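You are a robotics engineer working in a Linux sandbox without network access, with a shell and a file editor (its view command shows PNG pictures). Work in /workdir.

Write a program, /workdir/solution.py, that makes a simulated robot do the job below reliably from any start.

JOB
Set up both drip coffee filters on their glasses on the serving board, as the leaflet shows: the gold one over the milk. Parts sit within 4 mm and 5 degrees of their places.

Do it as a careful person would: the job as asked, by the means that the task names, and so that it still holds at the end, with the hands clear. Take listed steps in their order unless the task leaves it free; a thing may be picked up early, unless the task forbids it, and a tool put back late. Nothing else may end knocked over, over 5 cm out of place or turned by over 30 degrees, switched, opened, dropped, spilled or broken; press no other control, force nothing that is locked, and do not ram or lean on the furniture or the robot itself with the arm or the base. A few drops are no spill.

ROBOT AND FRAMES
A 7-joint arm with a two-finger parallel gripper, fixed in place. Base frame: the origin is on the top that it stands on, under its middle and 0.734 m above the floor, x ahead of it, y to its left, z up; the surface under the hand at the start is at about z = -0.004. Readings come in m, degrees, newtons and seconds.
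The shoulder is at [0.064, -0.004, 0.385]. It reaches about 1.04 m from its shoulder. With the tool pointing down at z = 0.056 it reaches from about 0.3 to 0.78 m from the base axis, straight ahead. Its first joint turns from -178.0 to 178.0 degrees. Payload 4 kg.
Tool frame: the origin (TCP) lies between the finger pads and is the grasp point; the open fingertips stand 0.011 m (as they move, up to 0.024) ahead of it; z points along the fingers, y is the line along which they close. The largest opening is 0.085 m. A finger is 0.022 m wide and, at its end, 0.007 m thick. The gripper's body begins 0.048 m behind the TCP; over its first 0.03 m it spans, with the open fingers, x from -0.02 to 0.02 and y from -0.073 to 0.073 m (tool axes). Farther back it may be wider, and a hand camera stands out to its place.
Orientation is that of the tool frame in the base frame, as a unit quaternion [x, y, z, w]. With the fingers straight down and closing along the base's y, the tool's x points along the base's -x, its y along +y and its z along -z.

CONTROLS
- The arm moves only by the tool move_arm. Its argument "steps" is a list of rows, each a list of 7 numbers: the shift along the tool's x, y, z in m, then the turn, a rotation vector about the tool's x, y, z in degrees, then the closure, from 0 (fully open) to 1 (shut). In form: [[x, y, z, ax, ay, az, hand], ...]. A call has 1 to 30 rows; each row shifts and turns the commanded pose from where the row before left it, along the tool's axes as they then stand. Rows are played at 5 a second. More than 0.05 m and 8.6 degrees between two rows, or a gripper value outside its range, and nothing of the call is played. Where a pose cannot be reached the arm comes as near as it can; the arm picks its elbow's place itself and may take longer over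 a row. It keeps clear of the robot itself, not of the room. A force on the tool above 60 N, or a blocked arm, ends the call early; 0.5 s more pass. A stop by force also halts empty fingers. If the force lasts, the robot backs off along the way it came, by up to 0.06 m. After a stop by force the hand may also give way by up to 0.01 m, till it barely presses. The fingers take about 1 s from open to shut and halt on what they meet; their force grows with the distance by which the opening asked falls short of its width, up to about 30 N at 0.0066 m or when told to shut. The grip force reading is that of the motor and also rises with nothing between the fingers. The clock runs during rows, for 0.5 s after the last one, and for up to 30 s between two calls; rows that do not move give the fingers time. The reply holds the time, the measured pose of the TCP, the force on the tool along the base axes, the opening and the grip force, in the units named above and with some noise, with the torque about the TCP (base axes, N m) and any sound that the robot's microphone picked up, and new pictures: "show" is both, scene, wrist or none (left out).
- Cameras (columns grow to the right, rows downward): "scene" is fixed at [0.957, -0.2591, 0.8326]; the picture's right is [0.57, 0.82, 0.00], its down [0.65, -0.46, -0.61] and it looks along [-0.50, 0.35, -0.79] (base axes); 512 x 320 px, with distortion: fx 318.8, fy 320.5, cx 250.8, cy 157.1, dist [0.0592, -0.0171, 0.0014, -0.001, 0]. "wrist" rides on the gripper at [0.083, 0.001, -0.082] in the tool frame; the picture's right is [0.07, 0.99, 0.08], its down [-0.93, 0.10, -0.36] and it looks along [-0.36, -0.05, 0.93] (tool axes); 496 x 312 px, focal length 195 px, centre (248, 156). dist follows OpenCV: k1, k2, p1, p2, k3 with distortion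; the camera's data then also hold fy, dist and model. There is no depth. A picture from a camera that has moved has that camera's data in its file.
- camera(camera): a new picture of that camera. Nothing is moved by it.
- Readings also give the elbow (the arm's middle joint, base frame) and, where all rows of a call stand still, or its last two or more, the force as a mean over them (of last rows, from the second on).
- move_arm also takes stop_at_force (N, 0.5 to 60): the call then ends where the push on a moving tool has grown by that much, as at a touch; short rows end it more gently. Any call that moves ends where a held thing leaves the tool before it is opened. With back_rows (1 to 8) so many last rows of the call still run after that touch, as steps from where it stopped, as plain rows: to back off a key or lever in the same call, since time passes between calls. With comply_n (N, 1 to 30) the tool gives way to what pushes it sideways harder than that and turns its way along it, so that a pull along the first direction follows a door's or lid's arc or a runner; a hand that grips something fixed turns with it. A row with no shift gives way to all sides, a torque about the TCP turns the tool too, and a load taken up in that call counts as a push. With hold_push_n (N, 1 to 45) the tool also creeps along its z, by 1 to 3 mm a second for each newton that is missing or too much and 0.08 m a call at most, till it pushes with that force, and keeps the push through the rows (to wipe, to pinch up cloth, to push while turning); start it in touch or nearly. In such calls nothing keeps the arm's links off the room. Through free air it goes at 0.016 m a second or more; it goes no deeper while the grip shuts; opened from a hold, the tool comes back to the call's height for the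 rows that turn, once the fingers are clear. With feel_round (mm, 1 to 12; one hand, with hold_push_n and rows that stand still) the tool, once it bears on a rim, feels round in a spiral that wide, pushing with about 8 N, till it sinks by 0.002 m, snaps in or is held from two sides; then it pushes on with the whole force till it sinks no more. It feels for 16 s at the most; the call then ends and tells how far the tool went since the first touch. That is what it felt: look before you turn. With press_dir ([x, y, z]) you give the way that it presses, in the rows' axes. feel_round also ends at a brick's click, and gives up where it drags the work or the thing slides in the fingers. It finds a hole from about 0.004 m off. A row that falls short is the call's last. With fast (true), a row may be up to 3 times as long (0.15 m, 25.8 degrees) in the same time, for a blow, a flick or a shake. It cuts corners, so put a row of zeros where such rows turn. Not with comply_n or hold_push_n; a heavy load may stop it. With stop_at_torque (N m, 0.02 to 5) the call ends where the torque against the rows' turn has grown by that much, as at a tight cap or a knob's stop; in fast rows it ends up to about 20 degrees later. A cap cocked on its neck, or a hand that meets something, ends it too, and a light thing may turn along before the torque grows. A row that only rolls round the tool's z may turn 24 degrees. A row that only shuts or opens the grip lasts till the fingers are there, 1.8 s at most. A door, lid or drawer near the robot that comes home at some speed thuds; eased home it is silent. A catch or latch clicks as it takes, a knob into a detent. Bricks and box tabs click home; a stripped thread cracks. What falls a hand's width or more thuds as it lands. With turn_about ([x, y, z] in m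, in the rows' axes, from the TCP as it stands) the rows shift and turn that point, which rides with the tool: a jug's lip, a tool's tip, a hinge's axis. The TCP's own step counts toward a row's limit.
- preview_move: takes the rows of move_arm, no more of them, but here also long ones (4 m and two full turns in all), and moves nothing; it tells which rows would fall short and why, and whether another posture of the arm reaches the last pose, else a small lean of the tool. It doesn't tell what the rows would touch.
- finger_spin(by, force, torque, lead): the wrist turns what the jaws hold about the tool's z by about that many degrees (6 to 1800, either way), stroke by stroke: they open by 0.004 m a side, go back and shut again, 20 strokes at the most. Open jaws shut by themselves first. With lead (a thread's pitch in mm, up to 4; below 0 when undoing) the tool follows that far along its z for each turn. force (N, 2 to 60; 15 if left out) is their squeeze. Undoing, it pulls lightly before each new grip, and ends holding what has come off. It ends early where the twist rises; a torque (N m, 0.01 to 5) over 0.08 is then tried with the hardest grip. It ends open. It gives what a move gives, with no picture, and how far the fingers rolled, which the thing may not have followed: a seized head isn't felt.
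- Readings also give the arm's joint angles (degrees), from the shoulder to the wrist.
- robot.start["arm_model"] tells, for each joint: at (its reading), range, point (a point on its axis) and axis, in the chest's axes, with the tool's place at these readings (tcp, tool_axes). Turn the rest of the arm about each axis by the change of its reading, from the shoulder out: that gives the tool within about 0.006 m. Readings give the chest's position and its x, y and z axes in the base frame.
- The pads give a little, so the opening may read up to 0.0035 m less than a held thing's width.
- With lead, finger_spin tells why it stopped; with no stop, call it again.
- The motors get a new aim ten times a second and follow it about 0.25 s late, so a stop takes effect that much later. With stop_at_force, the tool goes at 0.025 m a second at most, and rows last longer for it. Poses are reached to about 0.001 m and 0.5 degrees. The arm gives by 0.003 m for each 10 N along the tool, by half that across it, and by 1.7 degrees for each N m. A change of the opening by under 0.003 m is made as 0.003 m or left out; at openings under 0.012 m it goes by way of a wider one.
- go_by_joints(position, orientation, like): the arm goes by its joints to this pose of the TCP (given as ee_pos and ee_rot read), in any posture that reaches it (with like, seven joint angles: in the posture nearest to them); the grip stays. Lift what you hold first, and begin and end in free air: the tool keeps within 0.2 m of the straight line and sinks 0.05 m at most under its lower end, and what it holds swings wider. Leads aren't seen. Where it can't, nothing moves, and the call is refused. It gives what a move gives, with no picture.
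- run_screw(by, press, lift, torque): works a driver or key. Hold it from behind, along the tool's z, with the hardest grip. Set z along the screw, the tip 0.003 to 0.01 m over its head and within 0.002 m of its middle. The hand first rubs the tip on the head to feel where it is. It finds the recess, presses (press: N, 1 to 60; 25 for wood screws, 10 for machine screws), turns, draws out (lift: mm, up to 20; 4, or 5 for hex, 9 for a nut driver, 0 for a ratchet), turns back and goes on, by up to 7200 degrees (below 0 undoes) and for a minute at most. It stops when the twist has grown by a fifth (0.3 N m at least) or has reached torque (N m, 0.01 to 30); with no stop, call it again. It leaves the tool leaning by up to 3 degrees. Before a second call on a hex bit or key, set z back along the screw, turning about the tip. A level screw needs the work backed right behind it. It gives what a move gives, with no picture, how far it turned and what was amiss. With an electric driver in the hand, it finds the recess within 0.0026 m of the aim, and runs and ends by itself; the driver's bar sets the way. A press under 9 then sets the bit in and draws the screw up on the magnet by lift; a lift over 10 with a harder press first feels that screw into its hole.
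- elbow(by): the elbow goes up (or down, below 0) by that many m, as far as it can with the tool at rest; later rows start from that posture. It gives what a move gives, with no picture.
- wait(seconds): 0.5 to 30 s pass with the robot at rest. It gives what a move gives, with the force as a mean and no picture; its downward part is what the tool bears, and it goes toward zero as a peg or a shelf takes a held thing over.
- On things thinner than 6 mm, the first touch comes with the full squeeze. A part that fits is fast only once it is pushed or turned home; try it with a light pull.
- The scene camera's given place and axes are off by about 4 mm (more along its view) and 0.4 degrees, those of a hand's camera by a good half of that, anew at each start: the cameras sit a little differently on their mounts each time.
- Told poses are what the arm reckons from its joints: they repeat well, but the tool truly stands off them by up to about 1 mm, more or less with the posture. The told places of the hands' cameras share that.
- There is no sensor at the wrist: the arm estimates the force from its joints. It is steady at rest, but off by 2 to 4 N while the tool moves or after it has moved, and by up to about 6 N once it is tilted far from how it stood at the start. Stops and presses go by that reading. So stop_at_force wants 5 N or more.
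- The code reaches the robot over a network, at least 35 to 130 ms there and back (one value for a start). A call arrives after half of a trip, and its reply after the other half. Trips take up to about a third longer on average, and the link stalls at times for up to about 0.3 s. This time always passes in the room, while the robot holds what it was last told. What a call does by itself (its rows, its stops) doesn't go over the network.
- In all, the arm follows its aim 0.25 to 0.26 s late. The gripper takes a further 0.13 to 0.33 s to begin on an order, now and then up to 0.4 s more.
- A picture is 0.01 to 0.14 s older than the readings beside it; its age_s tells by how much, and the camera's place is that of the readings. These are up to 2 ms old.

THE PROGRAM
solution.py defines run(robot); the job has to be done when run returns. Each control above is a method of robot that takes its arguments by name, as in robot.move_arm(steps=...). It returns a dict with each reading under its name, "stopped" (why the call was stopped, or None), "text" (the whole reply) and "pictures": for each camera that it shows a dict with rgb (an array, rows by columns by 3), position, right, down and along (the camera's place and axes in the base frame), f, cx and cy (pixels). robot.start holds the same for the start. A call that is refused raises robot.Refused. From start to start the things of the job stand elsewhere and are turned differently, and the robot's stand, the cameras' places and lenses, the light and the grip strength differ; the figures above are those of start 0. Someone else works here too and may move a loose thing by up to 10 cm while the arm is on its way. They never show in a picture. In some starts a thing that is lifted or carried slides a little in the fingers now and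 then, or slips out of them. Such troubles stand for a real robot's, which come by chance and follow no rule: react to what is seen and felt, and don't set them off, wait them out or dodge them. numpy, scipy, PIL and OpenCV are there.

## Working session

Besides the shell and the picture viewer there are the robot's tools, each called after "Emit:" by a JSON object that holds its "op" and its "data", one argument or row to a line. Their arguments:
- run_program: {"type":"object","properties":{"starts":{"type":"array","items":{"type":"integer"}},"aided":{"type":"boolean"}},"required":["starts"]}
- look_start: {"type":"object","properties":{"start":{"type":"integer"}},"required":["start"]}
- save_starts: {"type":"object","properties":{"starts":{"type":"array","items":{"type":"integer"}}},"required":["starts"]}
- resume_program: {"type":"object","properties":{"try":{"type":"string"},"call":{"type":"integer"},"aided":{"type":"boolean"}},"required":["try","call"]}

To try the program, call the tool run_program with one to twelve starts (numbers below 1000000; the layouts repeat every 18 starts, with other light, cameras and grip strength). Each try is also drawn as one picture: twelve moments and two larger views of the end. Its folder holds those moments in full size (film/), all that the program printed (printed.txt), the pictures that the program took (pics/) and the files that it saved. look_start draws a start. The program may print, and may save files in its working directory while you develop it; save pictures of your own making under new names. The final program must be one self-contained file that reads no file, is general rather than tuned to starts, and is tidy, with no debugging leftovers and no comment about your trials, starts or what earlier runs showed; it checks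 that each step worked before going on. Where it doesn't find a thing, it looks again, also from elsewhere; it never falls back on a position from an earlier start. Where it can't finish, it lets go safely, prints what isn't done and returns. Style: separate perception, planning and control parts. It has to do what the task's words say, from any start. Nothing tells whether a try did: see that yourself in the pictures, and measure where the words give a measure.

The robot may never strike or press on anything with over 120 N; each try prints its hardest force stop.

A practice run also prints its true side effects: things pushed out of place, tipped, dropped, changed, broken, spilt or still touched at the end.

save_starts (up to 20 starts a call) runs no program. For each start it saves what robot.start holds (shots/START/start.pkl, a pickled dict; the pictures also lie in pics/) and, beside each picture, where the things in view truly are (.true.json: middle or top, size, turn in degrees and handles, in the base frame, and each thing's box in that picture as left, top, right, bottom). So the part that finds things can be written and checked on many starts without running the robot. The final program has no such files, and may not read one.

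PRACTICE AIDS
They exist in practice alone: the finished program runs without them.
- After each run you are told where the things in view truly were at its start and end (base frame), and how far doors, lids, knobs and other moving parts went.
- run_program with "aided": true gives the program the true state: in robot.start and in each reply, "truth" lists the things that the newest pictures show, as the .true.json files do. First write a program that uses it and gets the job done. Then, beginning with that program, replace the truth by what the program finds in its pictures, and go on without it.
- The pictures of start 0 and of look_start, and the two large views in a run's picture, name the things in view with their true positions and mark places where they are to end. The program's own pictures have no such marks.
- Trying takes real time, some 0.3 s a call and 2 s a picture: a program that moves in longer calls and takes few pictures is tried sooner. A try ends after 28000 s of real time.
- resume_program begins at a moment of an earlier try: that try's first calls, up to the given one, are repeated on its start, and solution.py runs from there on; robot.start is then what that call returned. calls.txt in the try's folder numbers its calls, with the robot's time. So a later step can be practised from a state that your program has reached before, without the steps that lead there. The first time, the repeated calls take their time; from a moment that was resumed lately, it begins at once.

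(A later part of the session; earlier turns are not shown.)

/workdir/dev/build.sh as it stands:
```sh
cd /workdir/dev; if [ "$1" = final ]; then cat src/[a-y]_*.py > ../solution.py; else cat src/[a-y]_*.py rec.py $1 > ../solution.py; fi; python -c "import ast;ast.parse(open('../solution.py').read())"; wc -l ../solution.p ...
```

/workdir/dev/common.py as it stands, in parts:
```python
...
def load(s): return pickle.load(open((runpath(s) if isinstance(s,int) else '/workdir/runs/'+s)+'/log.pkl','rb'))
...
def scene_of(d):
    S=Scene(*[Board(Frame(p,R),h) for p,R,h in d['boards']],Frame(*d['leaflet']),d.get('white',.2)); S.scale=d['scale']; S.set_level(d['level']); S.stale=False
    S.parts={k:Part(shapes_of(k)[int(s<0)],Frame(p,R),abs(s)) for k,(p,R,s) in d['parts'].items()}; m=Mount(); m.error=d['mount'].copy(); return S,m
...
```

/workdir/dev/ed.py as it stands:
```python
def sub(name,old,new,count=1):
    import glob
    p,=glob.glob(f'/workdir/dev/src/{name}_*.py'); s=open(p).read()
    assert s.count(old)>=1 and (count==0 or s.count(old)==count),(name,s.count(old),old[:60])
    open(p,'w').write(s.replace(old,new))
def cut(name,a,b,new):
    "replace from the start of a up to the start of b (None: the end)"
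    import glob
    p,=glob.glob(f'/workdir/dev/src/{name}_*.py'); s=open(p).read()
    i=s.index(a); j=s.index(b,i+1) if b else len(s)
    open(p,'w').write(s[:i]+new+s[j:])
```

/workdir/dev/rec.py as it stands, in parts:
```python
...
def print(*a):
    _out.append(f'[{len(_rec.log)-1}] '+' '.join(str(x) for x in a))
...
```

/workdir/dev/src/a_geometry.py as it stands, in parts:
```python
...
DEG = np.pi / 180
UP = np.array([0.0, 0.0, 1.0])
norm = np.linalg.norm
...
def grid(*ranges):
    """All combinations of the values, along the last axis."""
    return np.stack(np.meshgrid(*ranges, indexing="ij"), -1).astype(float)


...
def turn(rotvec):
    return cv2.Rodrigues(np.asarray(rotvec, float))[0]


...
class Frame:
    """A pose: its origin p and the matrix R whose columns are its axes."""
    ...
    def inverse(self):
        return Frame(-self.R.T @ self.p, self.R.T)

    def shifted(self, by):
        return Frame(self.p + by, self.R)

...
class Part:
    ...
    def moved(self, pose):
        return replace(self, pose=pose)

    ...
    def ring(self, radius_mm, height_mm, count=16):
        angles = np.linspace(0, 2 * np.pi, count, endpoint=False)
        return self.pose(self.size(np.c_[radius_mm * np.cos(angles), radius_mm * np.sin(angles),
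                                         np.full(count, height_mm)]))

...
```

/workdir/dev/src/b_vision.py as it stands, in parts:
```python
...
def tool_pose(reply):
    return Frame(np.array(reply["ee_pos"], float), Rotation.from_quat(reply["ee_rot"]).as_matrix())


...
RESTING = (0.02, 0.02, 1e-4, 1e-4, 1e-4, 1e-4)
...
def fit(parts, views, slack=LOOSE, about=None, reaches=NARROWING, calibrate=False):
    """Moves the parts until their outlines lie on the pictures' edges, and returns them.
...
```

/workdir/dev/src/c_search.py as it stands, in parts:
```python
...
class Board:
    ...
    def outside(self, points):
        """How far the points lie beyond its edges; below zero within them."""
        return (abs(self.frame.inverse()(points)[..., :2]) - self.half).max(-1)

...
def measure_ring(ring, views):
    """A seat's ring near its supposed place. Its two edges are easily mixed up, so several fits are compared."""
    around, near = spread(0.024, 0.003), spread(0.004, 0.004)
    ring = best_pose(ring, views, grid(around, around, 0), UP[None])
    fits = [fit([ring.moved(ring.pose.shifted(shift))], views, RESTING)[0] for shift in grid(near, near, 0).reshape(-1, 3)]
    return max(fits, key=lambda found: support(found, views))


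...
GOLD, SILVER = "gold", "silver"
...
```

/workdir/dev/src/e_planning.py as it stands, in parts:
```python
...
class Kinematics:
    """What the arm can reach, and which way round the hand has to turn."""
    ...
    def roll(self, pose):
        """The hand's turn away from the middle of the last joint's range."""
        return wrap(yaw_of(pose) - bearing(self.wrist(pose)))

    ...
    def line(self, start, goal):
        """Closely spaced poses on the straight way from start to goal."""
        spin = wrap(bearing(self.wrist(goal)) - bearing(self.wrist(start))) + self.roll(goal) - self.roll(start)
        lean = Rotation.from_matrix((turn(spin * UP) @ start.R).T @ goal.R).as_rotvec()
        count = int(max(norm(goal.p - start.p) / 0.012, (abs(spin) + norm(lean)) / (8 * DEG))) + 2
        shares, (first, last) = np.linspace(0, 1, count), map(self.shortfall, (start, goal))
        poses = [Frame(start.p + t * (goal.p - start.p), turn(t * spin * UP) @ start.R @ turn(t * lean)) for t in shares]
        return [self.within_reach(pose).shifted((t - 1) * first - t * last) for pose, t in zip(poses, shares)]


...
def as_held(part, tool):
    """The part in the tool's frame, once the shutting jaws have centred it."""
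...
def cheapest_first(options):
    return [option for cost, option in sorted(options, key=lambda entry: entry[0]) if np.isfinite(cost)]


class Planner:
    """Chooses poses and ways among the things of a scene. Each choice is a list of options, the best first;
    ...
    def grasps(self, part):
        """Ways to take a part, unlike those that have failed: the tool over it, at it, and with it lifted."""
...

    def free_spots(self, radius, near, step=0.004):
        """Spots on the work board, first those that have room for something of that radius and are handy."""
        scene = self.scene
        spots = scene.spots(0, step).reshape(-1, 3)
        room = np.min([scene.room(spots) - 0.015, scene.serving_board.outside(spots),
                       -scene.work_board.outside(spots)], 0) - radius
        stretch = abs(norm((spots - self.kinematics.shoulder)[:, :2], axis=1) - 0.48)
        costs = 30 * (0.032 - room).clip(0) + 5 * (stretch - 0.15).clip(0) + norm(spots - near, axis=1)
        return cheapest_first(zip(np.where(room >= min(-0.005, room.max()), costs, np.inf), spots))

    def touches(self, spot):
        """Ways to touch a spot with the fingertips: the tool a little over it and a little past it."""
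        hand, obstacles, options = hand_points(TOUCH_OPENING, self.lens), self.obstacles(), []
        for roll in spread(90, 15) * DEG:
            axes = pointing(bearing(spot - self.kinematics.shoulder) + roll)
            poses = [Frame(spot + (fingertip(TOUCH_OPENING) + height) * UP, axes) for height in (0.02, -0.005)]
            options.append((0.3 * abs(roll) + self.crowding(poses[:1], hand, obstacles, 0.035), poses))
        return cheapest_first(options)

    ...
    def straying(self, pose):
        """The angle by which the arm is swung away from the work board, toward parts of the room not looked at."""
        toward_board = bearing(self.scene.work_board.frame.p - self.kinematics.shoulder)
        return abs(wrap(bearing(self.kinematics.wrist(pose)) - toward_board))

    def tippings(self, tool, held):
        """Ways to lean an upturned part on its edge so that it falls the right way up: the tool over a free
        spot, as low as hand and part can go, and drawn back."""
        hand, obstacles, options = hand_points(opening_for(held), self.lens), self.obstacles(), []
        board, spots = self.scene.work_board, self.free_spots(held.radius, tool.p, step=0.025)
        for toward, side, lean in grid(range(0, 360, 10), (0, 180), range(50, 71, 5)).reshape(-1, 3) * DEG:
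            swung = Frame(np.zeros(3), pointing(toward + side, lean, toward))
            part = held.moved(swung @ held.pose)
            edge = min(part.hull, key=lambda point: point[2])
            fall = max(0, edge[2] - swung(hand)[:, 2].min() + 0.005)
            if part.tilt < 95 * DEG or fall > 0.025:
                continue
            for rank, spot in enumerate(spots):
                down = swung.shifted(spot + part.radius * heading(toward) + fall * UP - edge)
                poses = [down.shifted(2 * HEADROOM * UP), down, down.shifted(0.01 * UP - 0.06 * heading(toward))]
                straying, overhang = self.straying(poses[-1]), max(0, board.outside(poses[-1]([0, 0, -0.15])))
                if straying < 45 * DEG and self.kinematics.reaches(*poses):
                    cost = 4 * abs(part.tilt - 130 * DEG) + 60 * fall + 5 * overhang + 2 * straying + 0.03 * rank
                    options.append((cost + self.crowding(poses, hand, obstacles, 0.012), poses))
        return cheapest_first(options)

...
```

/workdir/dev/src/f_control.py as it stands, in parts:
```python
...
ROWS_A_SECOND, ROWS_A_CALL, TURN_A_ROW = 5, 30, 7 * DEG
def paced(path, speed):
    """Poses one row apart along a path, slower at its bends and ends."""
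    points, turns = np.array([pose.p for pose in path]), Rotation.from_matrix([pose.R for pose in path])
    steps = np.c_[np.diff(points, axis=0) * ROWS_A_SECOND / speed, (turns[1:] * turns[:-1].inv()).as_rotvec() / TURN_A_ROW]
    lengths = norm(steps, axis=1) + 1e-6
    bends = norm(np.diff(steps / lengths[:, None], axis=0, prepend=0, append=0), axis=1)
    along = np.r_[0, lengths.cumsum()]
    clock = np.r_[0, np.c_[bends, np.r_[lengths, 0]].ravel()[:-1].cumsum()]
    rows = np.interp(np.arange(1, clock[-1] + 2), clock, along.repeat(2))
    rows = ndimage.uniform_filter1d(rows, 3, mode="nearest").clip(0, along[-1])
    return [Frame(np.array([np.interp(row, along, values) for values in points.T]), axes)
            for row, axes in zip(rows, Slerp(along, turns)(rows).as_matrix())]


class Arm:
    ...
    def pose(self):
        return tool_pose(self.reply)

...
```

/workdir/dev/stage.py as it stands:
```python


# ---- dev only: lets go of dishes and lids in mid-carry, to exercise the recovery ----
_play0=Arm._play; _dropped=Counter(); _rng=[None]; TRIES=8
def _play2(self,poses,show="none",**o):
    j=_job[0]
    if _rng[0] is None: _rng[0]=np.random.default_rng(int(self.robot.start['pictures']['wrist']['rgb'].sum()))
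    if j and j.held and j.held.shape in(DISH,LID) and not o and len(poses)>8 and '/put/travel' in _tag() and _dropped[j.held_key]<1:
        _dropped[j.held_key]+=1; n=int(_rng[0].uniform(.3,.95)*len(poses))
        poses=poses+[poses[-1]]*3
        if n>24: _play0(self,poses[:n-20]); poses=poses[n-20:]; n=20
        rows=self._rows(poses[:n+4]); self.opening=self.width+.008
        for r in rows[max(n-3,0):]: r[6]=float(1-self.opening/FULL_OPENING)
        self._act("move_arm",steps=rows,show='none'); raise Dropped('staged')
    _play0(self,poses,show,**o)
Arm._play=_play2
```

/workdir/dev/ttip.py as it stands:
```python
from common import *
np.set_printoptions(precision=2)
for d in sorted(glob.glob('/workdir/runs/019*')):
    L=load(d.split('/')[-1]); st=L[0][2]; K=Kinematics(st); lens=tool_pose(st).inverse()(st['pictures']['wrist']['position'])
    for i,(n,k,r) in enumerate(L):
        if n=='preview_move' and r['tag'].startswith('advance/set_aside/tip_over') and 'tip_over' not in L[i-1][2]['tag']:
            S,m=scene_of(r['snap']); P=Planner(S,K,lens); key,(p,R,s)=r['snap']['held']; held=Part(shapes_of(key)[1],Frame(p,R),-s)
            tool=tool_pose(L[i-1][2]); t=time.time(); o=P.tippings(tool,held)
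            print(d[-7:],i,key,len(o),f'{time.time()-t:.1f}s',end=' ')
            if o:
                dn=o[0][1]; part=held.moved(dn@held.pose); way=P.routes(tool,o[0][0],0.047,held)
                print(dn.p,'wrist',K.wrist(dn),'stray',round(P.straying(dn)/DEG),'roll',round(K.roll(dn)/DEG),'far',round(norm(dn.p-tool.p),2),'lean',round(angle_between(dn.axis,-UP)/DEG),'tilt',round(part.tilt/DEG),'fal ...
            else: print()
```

```bash
cd /workdir/dev && python - <<'E'
from ed import *
sub('e','if straying < 45 * DEG and','if straying < 55 * DEG and')
sub('e','''                    cost = 4 * abs(part.tilt - 130 * DEG) + 60 * fall + 5 * overhang + 2 * straying + 0.03 * rank
''','''                    cost = 4 * abs(part.tilt - 130 * DEG) + 60 * fall + 5 * overhang + 3 * straying ** 2 + 0.03 * rank
''')
sub('e','if part.tilt < 95 * DEG or','if part.tilt < 94 * DEG or')
sub('c','''    fits = [fit([ring.moved(ring.pose.shifted(shift))], views, RESTING)[0] for shift in grid(near, near, 0).reshape(-1, 3)]
''','''    fits = [fit([ring.moved(ring.pose.shifted(shift))], views, RESTING)[0]
            for shift in grid(near, near, 0).reshape(-1, 3)]
''')
sub('e','''        poses = [Frame(start.p + t * (goal.p - start.p), turn(t * spin * UP) @ start.R @ turn(t * lean)) for t in shares]
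''','''        poses = [Frame(start.p + t * (goal.p - start.p), turn(t * spin * UP) @ start.R @ turn(t * lean))
                 for t in shares]
''')
sub('f','''    steps = np.c_[np.diff(points, axis=0) * ROWS_A_SECOND / speed, (turns[1:] * turns[:-1].inv()).as_rotvec() / TURN_A_ROW]
''','''    steps = np.c_[np.diff(points, axis=0) * ROWS_A_SECOND / speed,
                  (turns[1:] * turns[:-1].inv()).as_rotvec() / TURN_A_ROW]
''')
E
cat tgauge.py; sed -n 41,80p common.py
```

```text
# the whole detection on the logged surveys
from common import *
import common
np.set_printoptions(precision=2)
def one(d):
    L=load(d); S0,_,T=calibrated(d,L); m=Mount(); V=survey_views(d,L,m); t=time.time()
    O=[View(r,m) for i,r in pics(L,lambda t:t=='over' or 'find_work_place' in t)]
    B=S0.work_board; B=replace(B,frame=Frame(at_height(B.frame.p,.007),B.frame.R)); lf=find_leaflet(O,B)
    S=Scene(B,find_serving_board(O,B),lf,paper_warmth(lf,O)); sc0=S.scale; sc=true_scale(L)
    rec=[]; om=Scene.measured
    def measured(self,g,v): r=om(self,g,v); rec.append(r); return r
    Scene.measured=measured; oc=Scene.calibrate; first=[]
    S.gauge(V); first=S.missing(); pre=(np.mean([S.parts[k].pose.p for k in SEATS if k in S.parts],0)-T['serving board']['centre'])*1000; rec.clear(); S.calibrate(V,S0.floors[2]); Scene.measured=om; Scene.calibrate=oc
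    err={k:norm(p.middle-T[nameof(k)]['centre'])*1000 for k,p in S.parts.items() if k[1]!='seat'}
    o=[]
    for sh in (CHAMBER,LID,DISH,PRESS,MILK_GLASS,GLASS):
        e=lambda p:min(norm(p.middle-T[nameof(k)]['centre']) for k in KEYS if shape_of(k) is sh)
        f=lambda r:r[1]-r[0].tilt*(.3 if sh.paint else 1.5)
        o.append(f"{min([f(r) for r in rec if r[0] in S.parts.values() and r[0].shape is sh],default=0):.2f}/{max([f(r) for r in rec if r[0].shape is sh and e(r[0])>.02],default=0):.2f}")
    w={g:[warmth(p.ring(*p.shape.paint)[None],S.views_of(p,V))-S.white for k,p in S.parts.items() if p.shape.paint and k[0]==g] for g in(GOLD,SILVER)}
    print(d,*o,'first',len(first),pre.round(1),'miss',S.missing(),len(S.parts),'err',round(max(err.values()),1),[k for k in err if err[k]>3],f"sc {100*(sc0/sc-1):.1f} {100*(S.scale/sc-1):.1f} warm {min(w[GOLD]):.2f} {max(w[SILVER]):.2f} t{time.time()-t:.0f}",flush=True)
par(one,runs(*sys.argv[1:]) or OLD+runs('012'))
def runs(*pats): return sorted(d.split('/')[-1] for a in pats for d in glob.glob('/workdir/runs/'+a+'*') if os.path.exists(d+'/log.pkl'))
def pics(L,f): return [(i,r) for i,(n,k,r) in enumerate(L) if i and 'wrist' in r.get('pictures',{}) and f(r.get('tag') or '')]
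OLD=[runpath(s).split('/')[-1] for s in range(18)]
def calibrated(d,L):
    "scene and mount of a run, with the height error taken out"
    if d in OLD: S,m=scene_of(pickle.load(open(f"/tmp/snap{d.split('start')[1]}.pkl",'rb')))
    else: S,m=scene_of(next(r['snap'] for _,_,r in L if (r.get('tag') or '').startswith('advance')))
    _B=pickle.load(open('/workdir/dev/old/boards.pkl','rb'))
    if d in _B: S.work_board=Board(Frame(at_height(_B[d][0],S.level),_B[d][1]),_B[d][2])
    T=first_truth(L,36); dz=np.median([T[nameof(k)]['centre'][2]-p.middle[2] for k,p in S.parts.items() if k[1]!='seat'])
    if abs(dz)>.003:
        m.error[:3]+=dz*UP@View(L[0][2],m).told.R; S.set_level(S.level+dz); S.parts={k:p.moved(p.pose.shifted(dz*UP)) for k,p in S.parts.items()}
    return S,m,T
def survey_views(d,L,m): return [View(r,m) for i,r in pics(L,lambda t:t in(('survey','seats') if d in OLD else('take_stock/survey','take_stock')))[:12]]
def par(f,items):
    import multiprocessing as mp
    with mp.get_context('fork').Pool(2) as p: return p.map(f,items,1)
```

```bash
cd /workdir/dev && ulimit -v 3500000; timeout 570 python tgauge.py 016 020 | cut -c1-190
```

```text
016_start44 1.97/0.87 1.97/1.25 1.67/1.02 1.38/0.68 1.65/1.06 1.94/1.04 first 0 [-0.8  0.1 -0.7] miss [] 12 err 2.8 [] sc 2.0 0.0 warm 0.75 -0.02 t50
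016_start45 1.62/0.97 1.73/1.12 1.49/1.19 1.88/0.98 1.67/0.84 1.59/1.14 first 0 [0.3 0.7 5. ] miss [] 12 err 1.8 [] sc 0.4 -0.5 warm 0.62 -0.02 t51
016_start50 2.11/0.88 2.01/1.17 1.63/1.32 2.04/1.02 1.89/1.44 2.52/0.95 first 0 [-0.  -0.1  0.5] miss [] 12 err 1.1 [] sc 0.4 0.1 warm 0.47 -0.02 t53
016_start46 1.88/0.87 2.00/1.37 1.69/1.06 2.04/0.92 1.77/1.20 2.18/1.02 first 0 [-0.9  0.4  2.3] miss [] 12 err 1.8 [] sc -1.8 -0.1 warm 0.48 -0.02 t55
016_start51 1.76/1.07 2.00/1.26 1.56/1.00 1.94/0.94 1.71/1.10 2.11/1.07 first 0 [-0.1 -0.   1.3] miss [] 12 err 1.6 [] sc -0.1 0.0 warm 0.61 -0.02 t55
016_start52 1.83/0.85 1.82/1.35 1.66/0.99 1.82/0.68 1.93/1.10 1.92/1.00 first 0 [-1.3  0.6  3.8] miss [] 12 err 1.6 [] sc 0.7 0.0 warm 0.43 -0.01 t54
016_start53 1.59/0.99 1.72/1.28 1.55/1.11 1.95/0.85 1.73/1.20 2.14/1.16 first 0 [-0.2  0.  -1.3] miss [] 12 err 1.2 [] sc 0.4 -0.6 warm 0.58 -0.01 t56
016_start54 2.17/0.83 2.01/1.45 1.89/1.12 2.13/0.99 2.11/1.32 2.49/1.04 first 0 [-0.6 -0.9  1.4] miss [] 12 err 1.5 [] sc 0.3 -0.2 warm 0.42 0.00 t58
016_start55 2.11/1.04 2.01/1.32 1.81/1.17 2.11/0.97 1.99/1.22 2.25/1.04 first 0 [ 0.4 -0.6  0.4] miss [] 12 err 1.1 [] sc -1.0 -0.2 warm 0.47 0.01 t54
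016_start56 2.05/1.08 1.93/1.35 1.94/1.24 1.92/0.85 2.23/1.11 2.08/1.20 first 0 [ 0.5 -0.3  0.3] miss [] 12 err 0.8 [] sc 2.6 0.2 warm 0.30 -0.02 t53
016_start57 1.90/0.86 2.04/1.18 1.79/1.22 2.28/1.17 1.71/1.36 2.56/1.30 first 0 [-0.4 -0.7  2.4] miss [] 12 err 1.2 [] sc 2.7 -0.2 warm 0.45 -0.03 t56
016_start62 2.06/0.92 2.00/1.30 1.87/1.04 1.53/0.98 1.91/1.26 2.31/1.00 first 0 [ 0.6  0.  -0.4] miss [] 12 err 1.9 [] sc -0.1 0.0 warm 0.49 -0.03 t54
020_start60 2.13/0.89 1.84/1.26 1.80/1.17 1.93/0.84 1.89/1.20 2.09/1.08 first 0 [ 1.1 -1.2 -0.8] miss [] 12 err 1.7 [] sc 1.6 -0.0 warm 0.28 -0.03 t51
020_start61 1.99/0.95 1.93/1.19 1.72/1.21 2.11/0.97 1.78/1.28 2.29/1.15 first 0 [-0.  -0.1 -1.1] miss [] 12 err 1.0 [] sc -0.1 -0.4 warm 0.48 -0.02 t56
020_start65 2.00/0.81 2.03/1.40 1.88/0.99 2.17/0.73 2.04/1.22 2.16/1.17 first 0 [0.3 0.8 5. ] miss [] 12 err 1.3 [] sc 1.2 -0.0 warm 0.43 -0.02 t54
020_start66 1.91/0.79 2.05/1.09 1.94/1.04 2.02/0.83 1.53/1.11 2.08/0.90 first 0 [ 0.3 -0.2  2.4] miss [] 12 err 1.0 [] sc -0.5 0.2 warm 0.59 -0.01 t50
020_start67 2.12/1.14 1.73/1.51 1.91/1.17 1.95/0.96 2.10/1.12 2.12/1.18 first 0 [-0.6 -0.2  0.1] miss [] 12 err 1.5 [] sc 0.8 -0.0 warm 0.40 -0.03 t51
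020_start68 2.01/0.89 2.05/1.28 1.73/1.33 1.98/1.08 1.88/1.37 2.50/1.00 first 0 [0.5 0.8 0.9] miss [] 12 err 1.0 [] sc 0.4 -0.0 warm 0.47 -0.04 t51
```

```bash
cd /workdir/dev && sh build.sh stage.py; awk 'length>120{print FILENAME": "FNR": "length}' src/*.py
```

```text
1750 ../solution.py
```

Emit:
{"op": "run_program", "data": {
  "starts": [61,66,67,69,70,71],
  "aided": true
}}

```text
start 61: the program ran to its end; ended at 1178 s after 541 calls; force stops 0; side effects: none; picture: runs/021_start61/film.png
truly, at the start (base frame, m): milk glass middle [0.25, -0.293, 0.046], turned 125.0 degrees; gold filter dish middle [0.145, -0.667, 0.016], turned -170.0 degrees; gold filter chamber middle [0.252, -0.565, 0.034], turned 73.0 degrees; gold filter press middle [0.107, -0.278, 0.022], turned -147.0 degrees; gold filter lid middle [0.315, -0.179, 0.021], turned -90.0 degrees; plain glass middle [0.254, -0.366, 0.046], turned 47.0 degrees; silver filter dish middle [0.146, -0.215, 0.016], turned 70.0 degrees; silver filter chamber middle [0.25, -0.498, 0.034], turned 125.0 degrees; silver filter press middle [0.112, -0.575, 0.022], turned 174.0 degrees; silver filter lid middle [0.235, -0.662, 0.021], turned -93.0 degrees; leaflet middle [0.437, -0.464, 0.129], turned -91.0 degrees; coffee work board middle [0.186, -0.433, 0.002], turned -93.0 degrees; serving board middle [0.146, -0.431, 0.017], turned -93.0 degrees
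truly, at the end (base frame, m): milk glass middle [0.128, -0.395, 0.055], turned 121.0 degrees; gold filter dish middle [0.181, -0.454, 0.023], turned 157.0 degrees; gold filter chamber middle [0.251, -0.565, 0.034], turned 73.0 degrees; gold filter press middle [0.107, -0.278, 0.022], turned -147.0 degrees; gold filter lid middle [0.314, -0.179, 0.021], turned -90.0 degrees; plain glass middle [0.119, -0.5, 0.055], turned 43.0 degrees; silver filter dish middle [0.145, -0.215, 0.016], turned 70.0 degrees; silver filter chamber middle [0.25, -0.498, 0.034], turned 125.0 degrees; silver filter press middle [0.111, -0.576, 0.022], turned 174.0 degrees; silver filter lid middle [0.235, -0.662, 0.021], turned -93.0 degrees; serving board middle [0.122, -0.449, 0.017], turned -95.0 degrees; coffee work board middle [0.185, -0.433, 0.002], turned -93.0 degrees; leaflet middle [0.437, -0.464, 0.129], turned -91.0 degrees
PTURNED 10 7 1.86
[177] gold dish: the jaws didn't shut on it
[218]   update missing/weak/moved [] [] [('gold dish', 10)]
[218]   found gold dish UPTURNED 12 8 1.68
[232] gold dish: it slipped out of the fingers
[272]   update missing/weak/moved [] [] [('gold dish', 6)]
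[272]   found gold dish UPTURNED 12 8 1.9
[288] gold dish: the jaws didn't shut on it
[329]   update missing/weak/moved [] [] [('gold seat', 6), ('silver seat', 9), ('gold glass', 6), ('silver glass', 9), ('gold dish', 13)]
[329]   found gold dish UPTURNED 13 9 1.85
[344] gold dish: the jaws didn't shut on it
[384]   update missing/weak/moved [] [] [('gold seat', 12), ('silver seat', 9), ('gold glass', 12), ('silver glass', 9), ('gold dish', 15)]
[384]   found gold dish UPTURNED 0 9 1.62
[396] gold dish: it slipped out of the fingers
[397] gold dish: it slipped out of the fingers
[435]   update missing/weak/moved [] [] [('gold seat', 13), ('silver seat', 14), ('gold glass', 13), ('silver glass', 14), ('gold dish', 16)]
[435]   found gold dish UPTURNED 1 8 1.83
[447] gold dish: it slipped out of the fingers
[486]   found gold dish UPTURNED 0 9 1.81
[500] gold dish: the jaws didn't shut on it
[540]   update missing/weak/moved [] [] [('gold seat', 7), ('silver seat', 9), ('gold glass', 7), ('silver glass', 9), ('gold dish', 11)]
[540]   found gold dish UPTURNED 10 7 1.78
[541] Not done. Not in place: gold dish, silver dish, gold chamber, silver chamber, gold press, silver press, gold lid, silver lid
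[541] cpu 342

start 66: the program ran to its end; ended at 614 s after 285 calls; force stops 0; side effects: none; picture: runs/021_start66/film.png
truly, at the start (base frame, m): milk glass middle [0.316, 0.28, 0.051], turned -36.0 degrees; gold filter dish middle [0.219, 0.089, 0.019], turned -45.0 degrees; gold filter chamber middle [0.617, 0.263, 0.038], turned -80.0 degrees; gold filter press middle [0.26, 0.183, 0.025], turned 131.0 degrees; gold filter lid middle [0.696, 0.249, 0.024], turned 27.0 degrees; plain glass middle [0.501, 0.253, 0.051], turned -125.0 degrees; silver filter dish middle [0.689, 0.101, 0.019], turned 126.0 degrees; silver filter chamber middle [0.409, 0.257, 0.038], turned -70.0 degrees; silver filter press middle [0.653, 0.011, 0.014], turned 18.0 degrees; silver filter lid middle [0.196, 0.286, 0.024], turned 49.0 degrees; serving board middle [0.467, 0.127, 0.019], turned 0.0 degrees; coffee work board middle [0.467, 0.165, 0.005], turned 0.0 degrees
truly, at the end (base frame, m): milk glass middle [0.41, 0.127, 0.06], turned -44.0 degrees; gold filter dish middle [0.305, 0.081, 0.019], turned -76.0 degrees; gold filter chamber middle [0.617, 0.263, 0.038], turned -80.0 degrees; gold filter press middle [0.26, 0.183, 0.025], turned 131.0 degrees; gold filter lid middle [0.696, 0.249, 0.024], turned 27.0 degrees; plain glass middle [0.523, 0.126, 0.06], turned -126.0 degrees; silver filter dish middle [0.654, 0.152, 0.019], turned 125.0 degrees; silver filter chamber middle [0.409, 0.257, 0.038], turned -70.0 degrees; silver filter press middle [0.653, 0.011, 0.014], turned 18.0 degrees; silver filter lid middle [0.196, 0.286, 0.024], turned 49.0 degrees; serving board middle [0.467, 0.127, 0.019], turned 0.0 degrees; coffee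 work board middle [0.467, 0.165, 0.005], turned 0.0 degrees
[45]   update missing/weak/moved [] [('gold glass', 1.45)] []
[65] gold glass: it slipped out of the fingers
[105]   found gold glass  0 0 1.9
[155]   doubt silver dish -0.01
[155] silver glass: something is not where it should be
[194]   update missing/weak/moved [] [] [('silver dish', 62)]
[205] gold dish: staged
[244]   found gold dish UPTURNED 0 0 2.03
[260]   doubt silver chamber 0.27
[260] gold dish: there is no way for the hand
[262] gold dish: there is no way for the hand
[264] gold dish: there is no way for the hand
[266] gold dish: there is no way for the hand
[268] gold dish: there is no way for the hand
[270] gold dish: there is no way for the hand
[272] gold dish: there is no way for the hand
[274] gold dish: there is no way for the hand
[284]   meas gold dish inspect [ 0.1  0.1 -0.1] tilt 0.5 0.0 1.96
[285] Not done. Not in place: gold dish, silver dish, gold chamber, silver chamber, gold press, silver press, gold lid, silver lid
[285] cpu 158

start 67: the program ran to its end; ended at 1266 s after 646 calls; force stops 0; side effects: none; picture: runs/021_start67/film.png
truly, at the start (base frame, m): milk glass middle [0.585, -0.271, 0.049], turned -178.0 degrees; gold filter dish middle [0.252, -0.075, 0.018], turned -54.0 degrees; gold filter chamber middle [0.449, -0.106, 0.037], turned -175.0 degrees; gold filter press middle [0.53, -0.363, 0.024], turned 103.0 degrees; gold filter lid middle [0.342, 0.087, 0.017], turned -119.0 degrees; plain glass middle [0.395, -0.003, 0.049], turned -95.0 degrees; silver filter dish middle [0.577, -0.459, 0.018], turned -59.0 degrees; silver filter chamber middle [0.534, -0.156, 0.037], turned 26.0 degrees; silver filter press middle [0.31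, -0.123, 0.024], turned -64.0 degrees; silver filter lid middle [0.623, -0.355, 0.023], turned 5.0 degrees; leaflet middle [0.648, -0.027, 0.131], turned -49.0 degrees; coffee work board middle [0.443, -0.213, 0.004], turned -47.0 degrees; serving board middle [0.416, -0.239, 0.018], turned -47.0 degrees
truly, at the end (base frame, m): milk glass middle [0.379, -0.198, 0.058], turned -177.0 degrees; gold filter dish middle [0.379, -0.199, 0.1], turned -54.0 degrees; gold filter chamber middle [0.379, -0.199, 0.127], turned 175.0 degrees; gold filter lid middle [0.379, -0.199, 0.162], turned 90.0 degrees; plain glass middle [0.453, -0.278, 0.058], turned -105.0 degrees; silver filter dish middle [0.454, -0.278, 0.1], turned -67.0 degrees; silver filter chamber middle [0.454, -0.279, 0.127], turned 27.0 degrees; silver filter lid middle [0.453, -0.278, 0.162], turned 7.0 degrees; serving board middle [0.416, -0.239, 0.018], turned -47.0 degrees; coffee work board middle [0.443, -0.213, 0.004], turned -47.0 degrees; leaflet middle [0.648, -0.027, 0.131], turned -49.0 degrees
[119] gold dish: staged
[158]   update missing/weak/moved [] [] [('silver press', 4)]
[158]   found gold dish  17 6 1.88
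[201] silver dish: staged
[241]   found silver dish  0 0 2.03
[346]   LOST silver press close_in 0.14
[346] silver press: something is not where it should be
[385]   found silver press  0 0 2.39
[429] gold lid: staged
[469]   found gold lid UPTURNED 0 0 2.0
[490] gold lid: something is not where it should be
[494] gold lid: go_by_joints was refused: it found no way there; nothing moved
[504] gold lid: go_by_joints was refused: it found no way there; nothing moved
[540]   found gold lid  0 0 1.96
[577] silver lid: staged
[617]   found silver lid  0 0 2.28
[646] Both filters are set up on their glasses.
[646] cpu 205

start 69: the program ran to its end; ended at 1188 s after 587 calls; force stops 0; side effects: none; picture: runs/021_start69/film.png
truly, at the start (base frame, m): milk glass middle [0.348, 0.095, 0.049], turned -78.0 degrees; gold filter dish middle [0.782, 0.275, 0.014], turned -21.0 degrees; gold filter chamber middle [0.503, 0.223, 0.035], turned 65.0 degrees; gold filter press middle [0.461, -0.022, 0.021], turned 47.0 degrees; gold filter lid middle [0.623, 0.349, 0.02], turned -70.0 degrees; plain glass middle [0.543, 0.295, 0.049], turned -135.0 degrees; silver filter dish middle [0.416, -0.09, 0.014], turned 1.0 degrees; silver filter chamber middle [0.438, 0.14, 0.035], turned 139.0 degrees; silver filter press middle [0.695, 0.088, 0.009], turned 33.0 degrees; silver filter lid middle [0.285, 0.051, 0.02], turned 52.0 degrees; leaflet middle [0.348, 0.342, 0.126], turned 47.0 degrees; coffee work board middle [0.522, 0.13, -0.001], turned 47.0 degrees; serving board middle [0.551, 0.103, 0.015], turned 47.0 degrees
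truly, at the end (base frame, m): milk glass middle [0.511, 0.061, 0.058], turned -79.0 degrees; gold filter dish middle [0.511, 0.06, 0.105], turned -29.0 degrees; gold filter chamber middle [0.51, 0.059, 0.134], turned 65.0 degrees; gold filter lid middle [0.511, 0.06, 0.172], turned -75.0 degrees; plain glass middle [0.593, 0.147, 0.058], turned -136.0 degrees; silver filter dish middle [0.593, 0.147, 0.105], turned 21.0 degrees; silver filter chamber middle [0.593, 0.147, 0.134], turned 139.0 degrees; silver filter lid middle [0.593, 0.146, 0.172], turned 44.0 degrees; serving board middle [0.551, 0.103, 0.015], turned 47.0 degrees; coffee work board middle [0.522, 0.13, -0.001], turned 47.0 degrees; leaflet middle [0.348, 0.342, 0.126], turned 47.0 degrees
[119] gold dish: staged
[158]   found gold dish  15 -5 1.96
[202] silver dish: staged
[241]   found silver dish UPTURNED 19 14 1.97
[257]   doubt gold press 0.11
[264] silver dish: something is not where it should be
[304]   update missing/weak/moved [] [] [('gold lid', 4), ('gold press', 13)]
[304]   found silver dish  0 0 2.05
[442] gold lid: staged
[481]   found gold lid  0 0 2.18
[518] silver lid: staged
[557]   found silver lid  0 0 2.25
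[587] Both filters are set up on their glasses.
[587] cpu 201

start 70: the program ran to its end; ended at 1223 s after 596 calls; force stops 0; side effects: none; picture: runs/021_start70/film.png
truly, at the start (base frame, m): milk glass middle [0.467, 0.358, 0.054], turned 14.0 degrees; gold filter dish middle [0.213, 0.192, 0.02], turned -26.0 degrees; gold filter chamber middle [0.314, 0.358, 0.04], turned -11.0 degrees; gold filter press middle [0.292, 0.22, 0.026], turned 108.0 degrees; gold filter lid middle [0.174, 0.332, 0.025], turned -96.0 degrees; plain glass middle [0.6, 0.345, 0.054], turned -35.0 degrees; silver filter dish middle [0.71, 0.203, 0.02], turned -102.0 degrees; silver filter chamber middle [0.387, 0.348, 0.04], turned -121.0 degrees; silver filter press middle [0.602, 0.128, 0.014], turned -164.0 degrees; silver filter lid middle [0.681, 0.331, 0.025], turned 70.0 degrees; leaflet middle [0.446, 0.546, 0.132], turned 2.0 degrees; coffee work board middle [0.447, 0.267, 0.005], turned 6.0 degrees; serving board middle [0.452, 0.228, 0.02], turned 6.0 degrees
truly, at the end (base frame, m): milk glass middle [0.392, 0.223, 0.063], turned 14.0 degrees; gold filter dish middle [0.392, 0.224, 0.109], turned 2.0 degrees; gold filter chamber middle [0.392, 0.222, 0.138], turned -10.0 degrees; gold filter lid middle [0.393, 0.222, 0.176], turned -110.0 degrees; plain glass middle [0.511, 0.236, 0.063], turned -35.0 degrees; silver filter dish middle [0.511, 0.235, 0.109], turned -22.0 degrees; silver filter chamber middle [0.511, 0.235, 0.138], turned -120.0 degrees; silver filter lid middle [0.512, 0.236, 0.176], turned 63.0 degrees; serving board middle [0.452, 0.229, 0.02], turned 6.0 degrees; coffee work board middle [0.447, 0.267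, 0.005], turned 6.0 degrees; leaflet middle [0.446, 0.546, 0.132], turned 2.0 degrees
[118] gold dish: staged
[157]   update missing/weak/moved [] [] [('gold press', 24)]
[157]   found gold dish  0 0 1.98
[193] silver dish: staged
[233]   found silver dish UPTURNED 14 2 1.91
[254] silver dish: something is not where it should be
[296]   update missing/weak/moved [] [] [('silver press', 21)]
[296]   found silver dish  0 -12 2.05
[304] silver dish: it slipped out of the fingers
[343]   found silver dish  0 -12 1.96
[480] gold lid: staged
[519]   found gold lid  0 0 2.12
[556] silver lid: staged
[595]   found silver lid  0 151 2.01
[596] Both filters are set up on their glasses.
[596] cpu 290

start 71: the program ran to its end; ended at 1331 s after 659 calls; force stops 0; side effects: none; picture: runs/021_start71/film.png
truly, at the start (base frame, m): milk glass middle [0.635, 0.294, 0.042], turned -157.0 degrees; gold filter dish middle [0.222, 0.174, 0.011], turned -141.0 degrees; gold filter chamber middle [0.504, 0.323, 0.03], turned 28.0 degrees; gold filter press middle [0.304, 0.199, 0.016], turned -121.0 degrees; gold filter lid middle [0.219, 0.334, 0.016], turned 56.0 degrees; plain glass middle [0.401, 0.319, 0.042], turned -140.0 degrees; silver filter dish middle [0.751, 0.126, 0.011], turned -110.0 degrees; silver filter chamber middle [0.304, 0.339, 0.03], turned 1.0 degrees; silver filter press middle [0.648, 0.069, 0.005], turned 175.0 degrees; silver filter lid middle [0.7, 0.269, 0.016], turned -3.0 degrees; leaflet middle [0.45, 0.51, 0.123], turned -3.0 degrees; serving board middle [0.463, 0.194, 0.011], turned -3.0 degrees; coffee work board middle [0.465, 0.234, -0.003], turned -3.0 degrees
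truly, at the end (base frame, m): milk glass middle [0.408, 0.196, 0.051], turned -156.0 degrees; gold filter dish middle [0.408, 0.196, 0.093], turned -172.0 degrees; gold filter chamber middle [0.408, 0.196, 0.12], turned 28.0 degrees; gold filter lid middle [0.409, 0.197, 0.155], turned 60.0 degrees; plain glass middle [0.518, 0.193, 0.051], turned -141.0 degrees; silver filter dish middle [0.518, 0.193, 0.093], turned -168.0 degrees; silver filter chamber middle [0.518, 0.193, 0.12], turned 0.0 degrees; silver filter lid middle [0.517, 0.192, 0.155], turned -11.0 degrees; serving board middle [0.463, 0.194, 0.011], turned -3.0 degrees; coffee work board middle [0.465, 0.234, -0.003], turned -3.0 degrees; leaflet middle [0.45, 0.51, 0.123], turned -3.0 degrees
[45]   update missing/weak/moved [] [('gold dish', 1.43), ('gold glass', 1.26)] []
[119] gold dish: staged
[162]   found gold dish  15 -6 1.81
[207] silver dish: staged
[246]   found silver dish UPTURNED 10 -4 1.8
[262]   doubt silver press 0.28
[268] silver dish: something is not where it should be
[309]   found silver dish  0 0 1.96
[445] gold lid: staged
[484]   found gold lid UPTURNED 42 4 1.75
[507] gold lid: something is not where it should be
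[548]   found gold lid  0 0 1.84
[585] silver lid: staged
[625]   found silver lid  17 143 1.95
[659] Both filters are set up on their glasses.
[659] cpu 204
```

```bash
cd /workdir/dev && python - <<'E'
from ed import *
cut('e','    def free_spots(self','    def touches(self','''    def free_spots(self, radius, near, step=0.004):
        """Spots on the work board with room for something of that radius, the roomiest and handiest first."""
        scene = self.scene
        spots = scene.spots(0, step).reshape(-1, 3)
        room = np.minimum(scene.room(spots) - 0.015, scene.serving_board.outside(spots))
        cramped = (radius + 0.032 - np.minimum(room, -scene.work_board.outside(spots))).clip(0)
        stretch = (abs(norm((spots - self.kinematics.shoulder)[:, :2], axis=1) - 0.48) - 0.15).clip(0)
        costs = 30 * cramped + 5 * stretch + norm(spots - near, axis=1)
        return cheapest_first(zip(np.where(room >= min(radius - 0.005, room.max()), costs, np.inf), spots))

''')
E
timeout 400 python - <<'E'
from common import *
for d,i in (('020_start66',168),('021_start66',254)):
    L=load(d); st=L[0][2]; K=Kinematics(st); lens=tool_pose(st).inverse()(st['pictures']['wrist']['position'])
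    S,m=scene_of(L[i][2]['snap']); P=Planner(S,K,lens); part=S.parts[GOLD,'dish']
    o=P.grasps(part); print(len(o))
    for over,g,l in o[:2]:
        h=as_held(part,g); S.parts.pop((GOLD,'dish'),None); t=time.time(); T=P.tippings(g,h); print(h.pose.axis,round(K.roll(g)/DEG),len(T),len(P.free_spots(h.radius,g.p,.025)),T and (T[0][1].p,P.straying(T[0][2])/DEG),time.time()-t)
E
timeout 300 python ttip.py; sh build.sh
```

```text
40
[-0.707 -0.    -0.707] -45 173 41 (array([0.775, 0.165, 0.046]), np.float64(8.732637358925404)) 0.9709529876708984
[-0.643 -0.    -0.766] -48 121 41 (array([0.778, 0.164, 0.047]), np.float64(8.457749428183993)) 0.7774941921234131
55
[-0.643 -0.    -0.766] -39 507 50 (array([0.752, 0.094, 0.047]), np.float64(16.26375211065522)) 1.1262094974517822
[-0.707 -0.    -0.707] -37 691 50 (array([0.749, 0.093, 0.046]), np.float64(16.304765910644853)) 1.4127922058105469
start59 174 ('gold', 'dish') 123 0.5s [0.76 0.2  0.06] wrist [ 0.61 -0.05 -0.17] stray 12 roll -105 far 0.27 lean 60 tilt 95 fall 13 way side 31
start60 262 ('silver', 'dish') 1145 1.9s [ 0.67 -0.07  0.05] wrist [ 0.52 -0.33 -0.2 ] stray 1 roll 102 far 0.18 lean 65 tilt 105 fall 0 way side 25
start60 586 ('silver', 'lid') 2808 5.6s [ 0.63 -0.21  0.05] wrist [ 0.36 -0.39 -0.2 ] stray 15 roll 88 far 0.35 lean 65 tilt 105 fall 0 way side 22
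start61 176 ('gold', 'dish') 746 1.7s [ 0.05 -0.71  0.04] wrist [ 0.17 -0.49 -0.21] stray 3 roll -59 far 0.31 lean 65 tilt 105 fall 0 way side 20
start61 318 ('silver', 'dish') 1049 2.4s [ 0.08 -0.68  0.04] wrist [ 0.19 -0.48 -0.19] stray 5 roll -61 far 0.45 lean 60 tilt 105 fall 0 way side 24
start64 258 ('silver', 'dish') 478 1.2s [0.74 0.03 0.06] wrist [ 0.45  0.16 -0.17] stray 9 roll 130 far 0.1 lean 60 tilt 95 fall 12 way side 28
start64 581 ('silver', 'lid') 2269 5.4s [0.69 0.08 0.03] wrist [ 0.43  0.25 -0.2 ] stray 19 roll -70 far 0.25 lean 60 tilt 99 fall 0 way side 20
1734 ../solution.py
```

```bash
cd /workdir/dev && sed -i 's/0.03 \* rank/0.06 * rank/' src/e_planning.py && sh build.sh
```

```text
1734 ../solution.py
```

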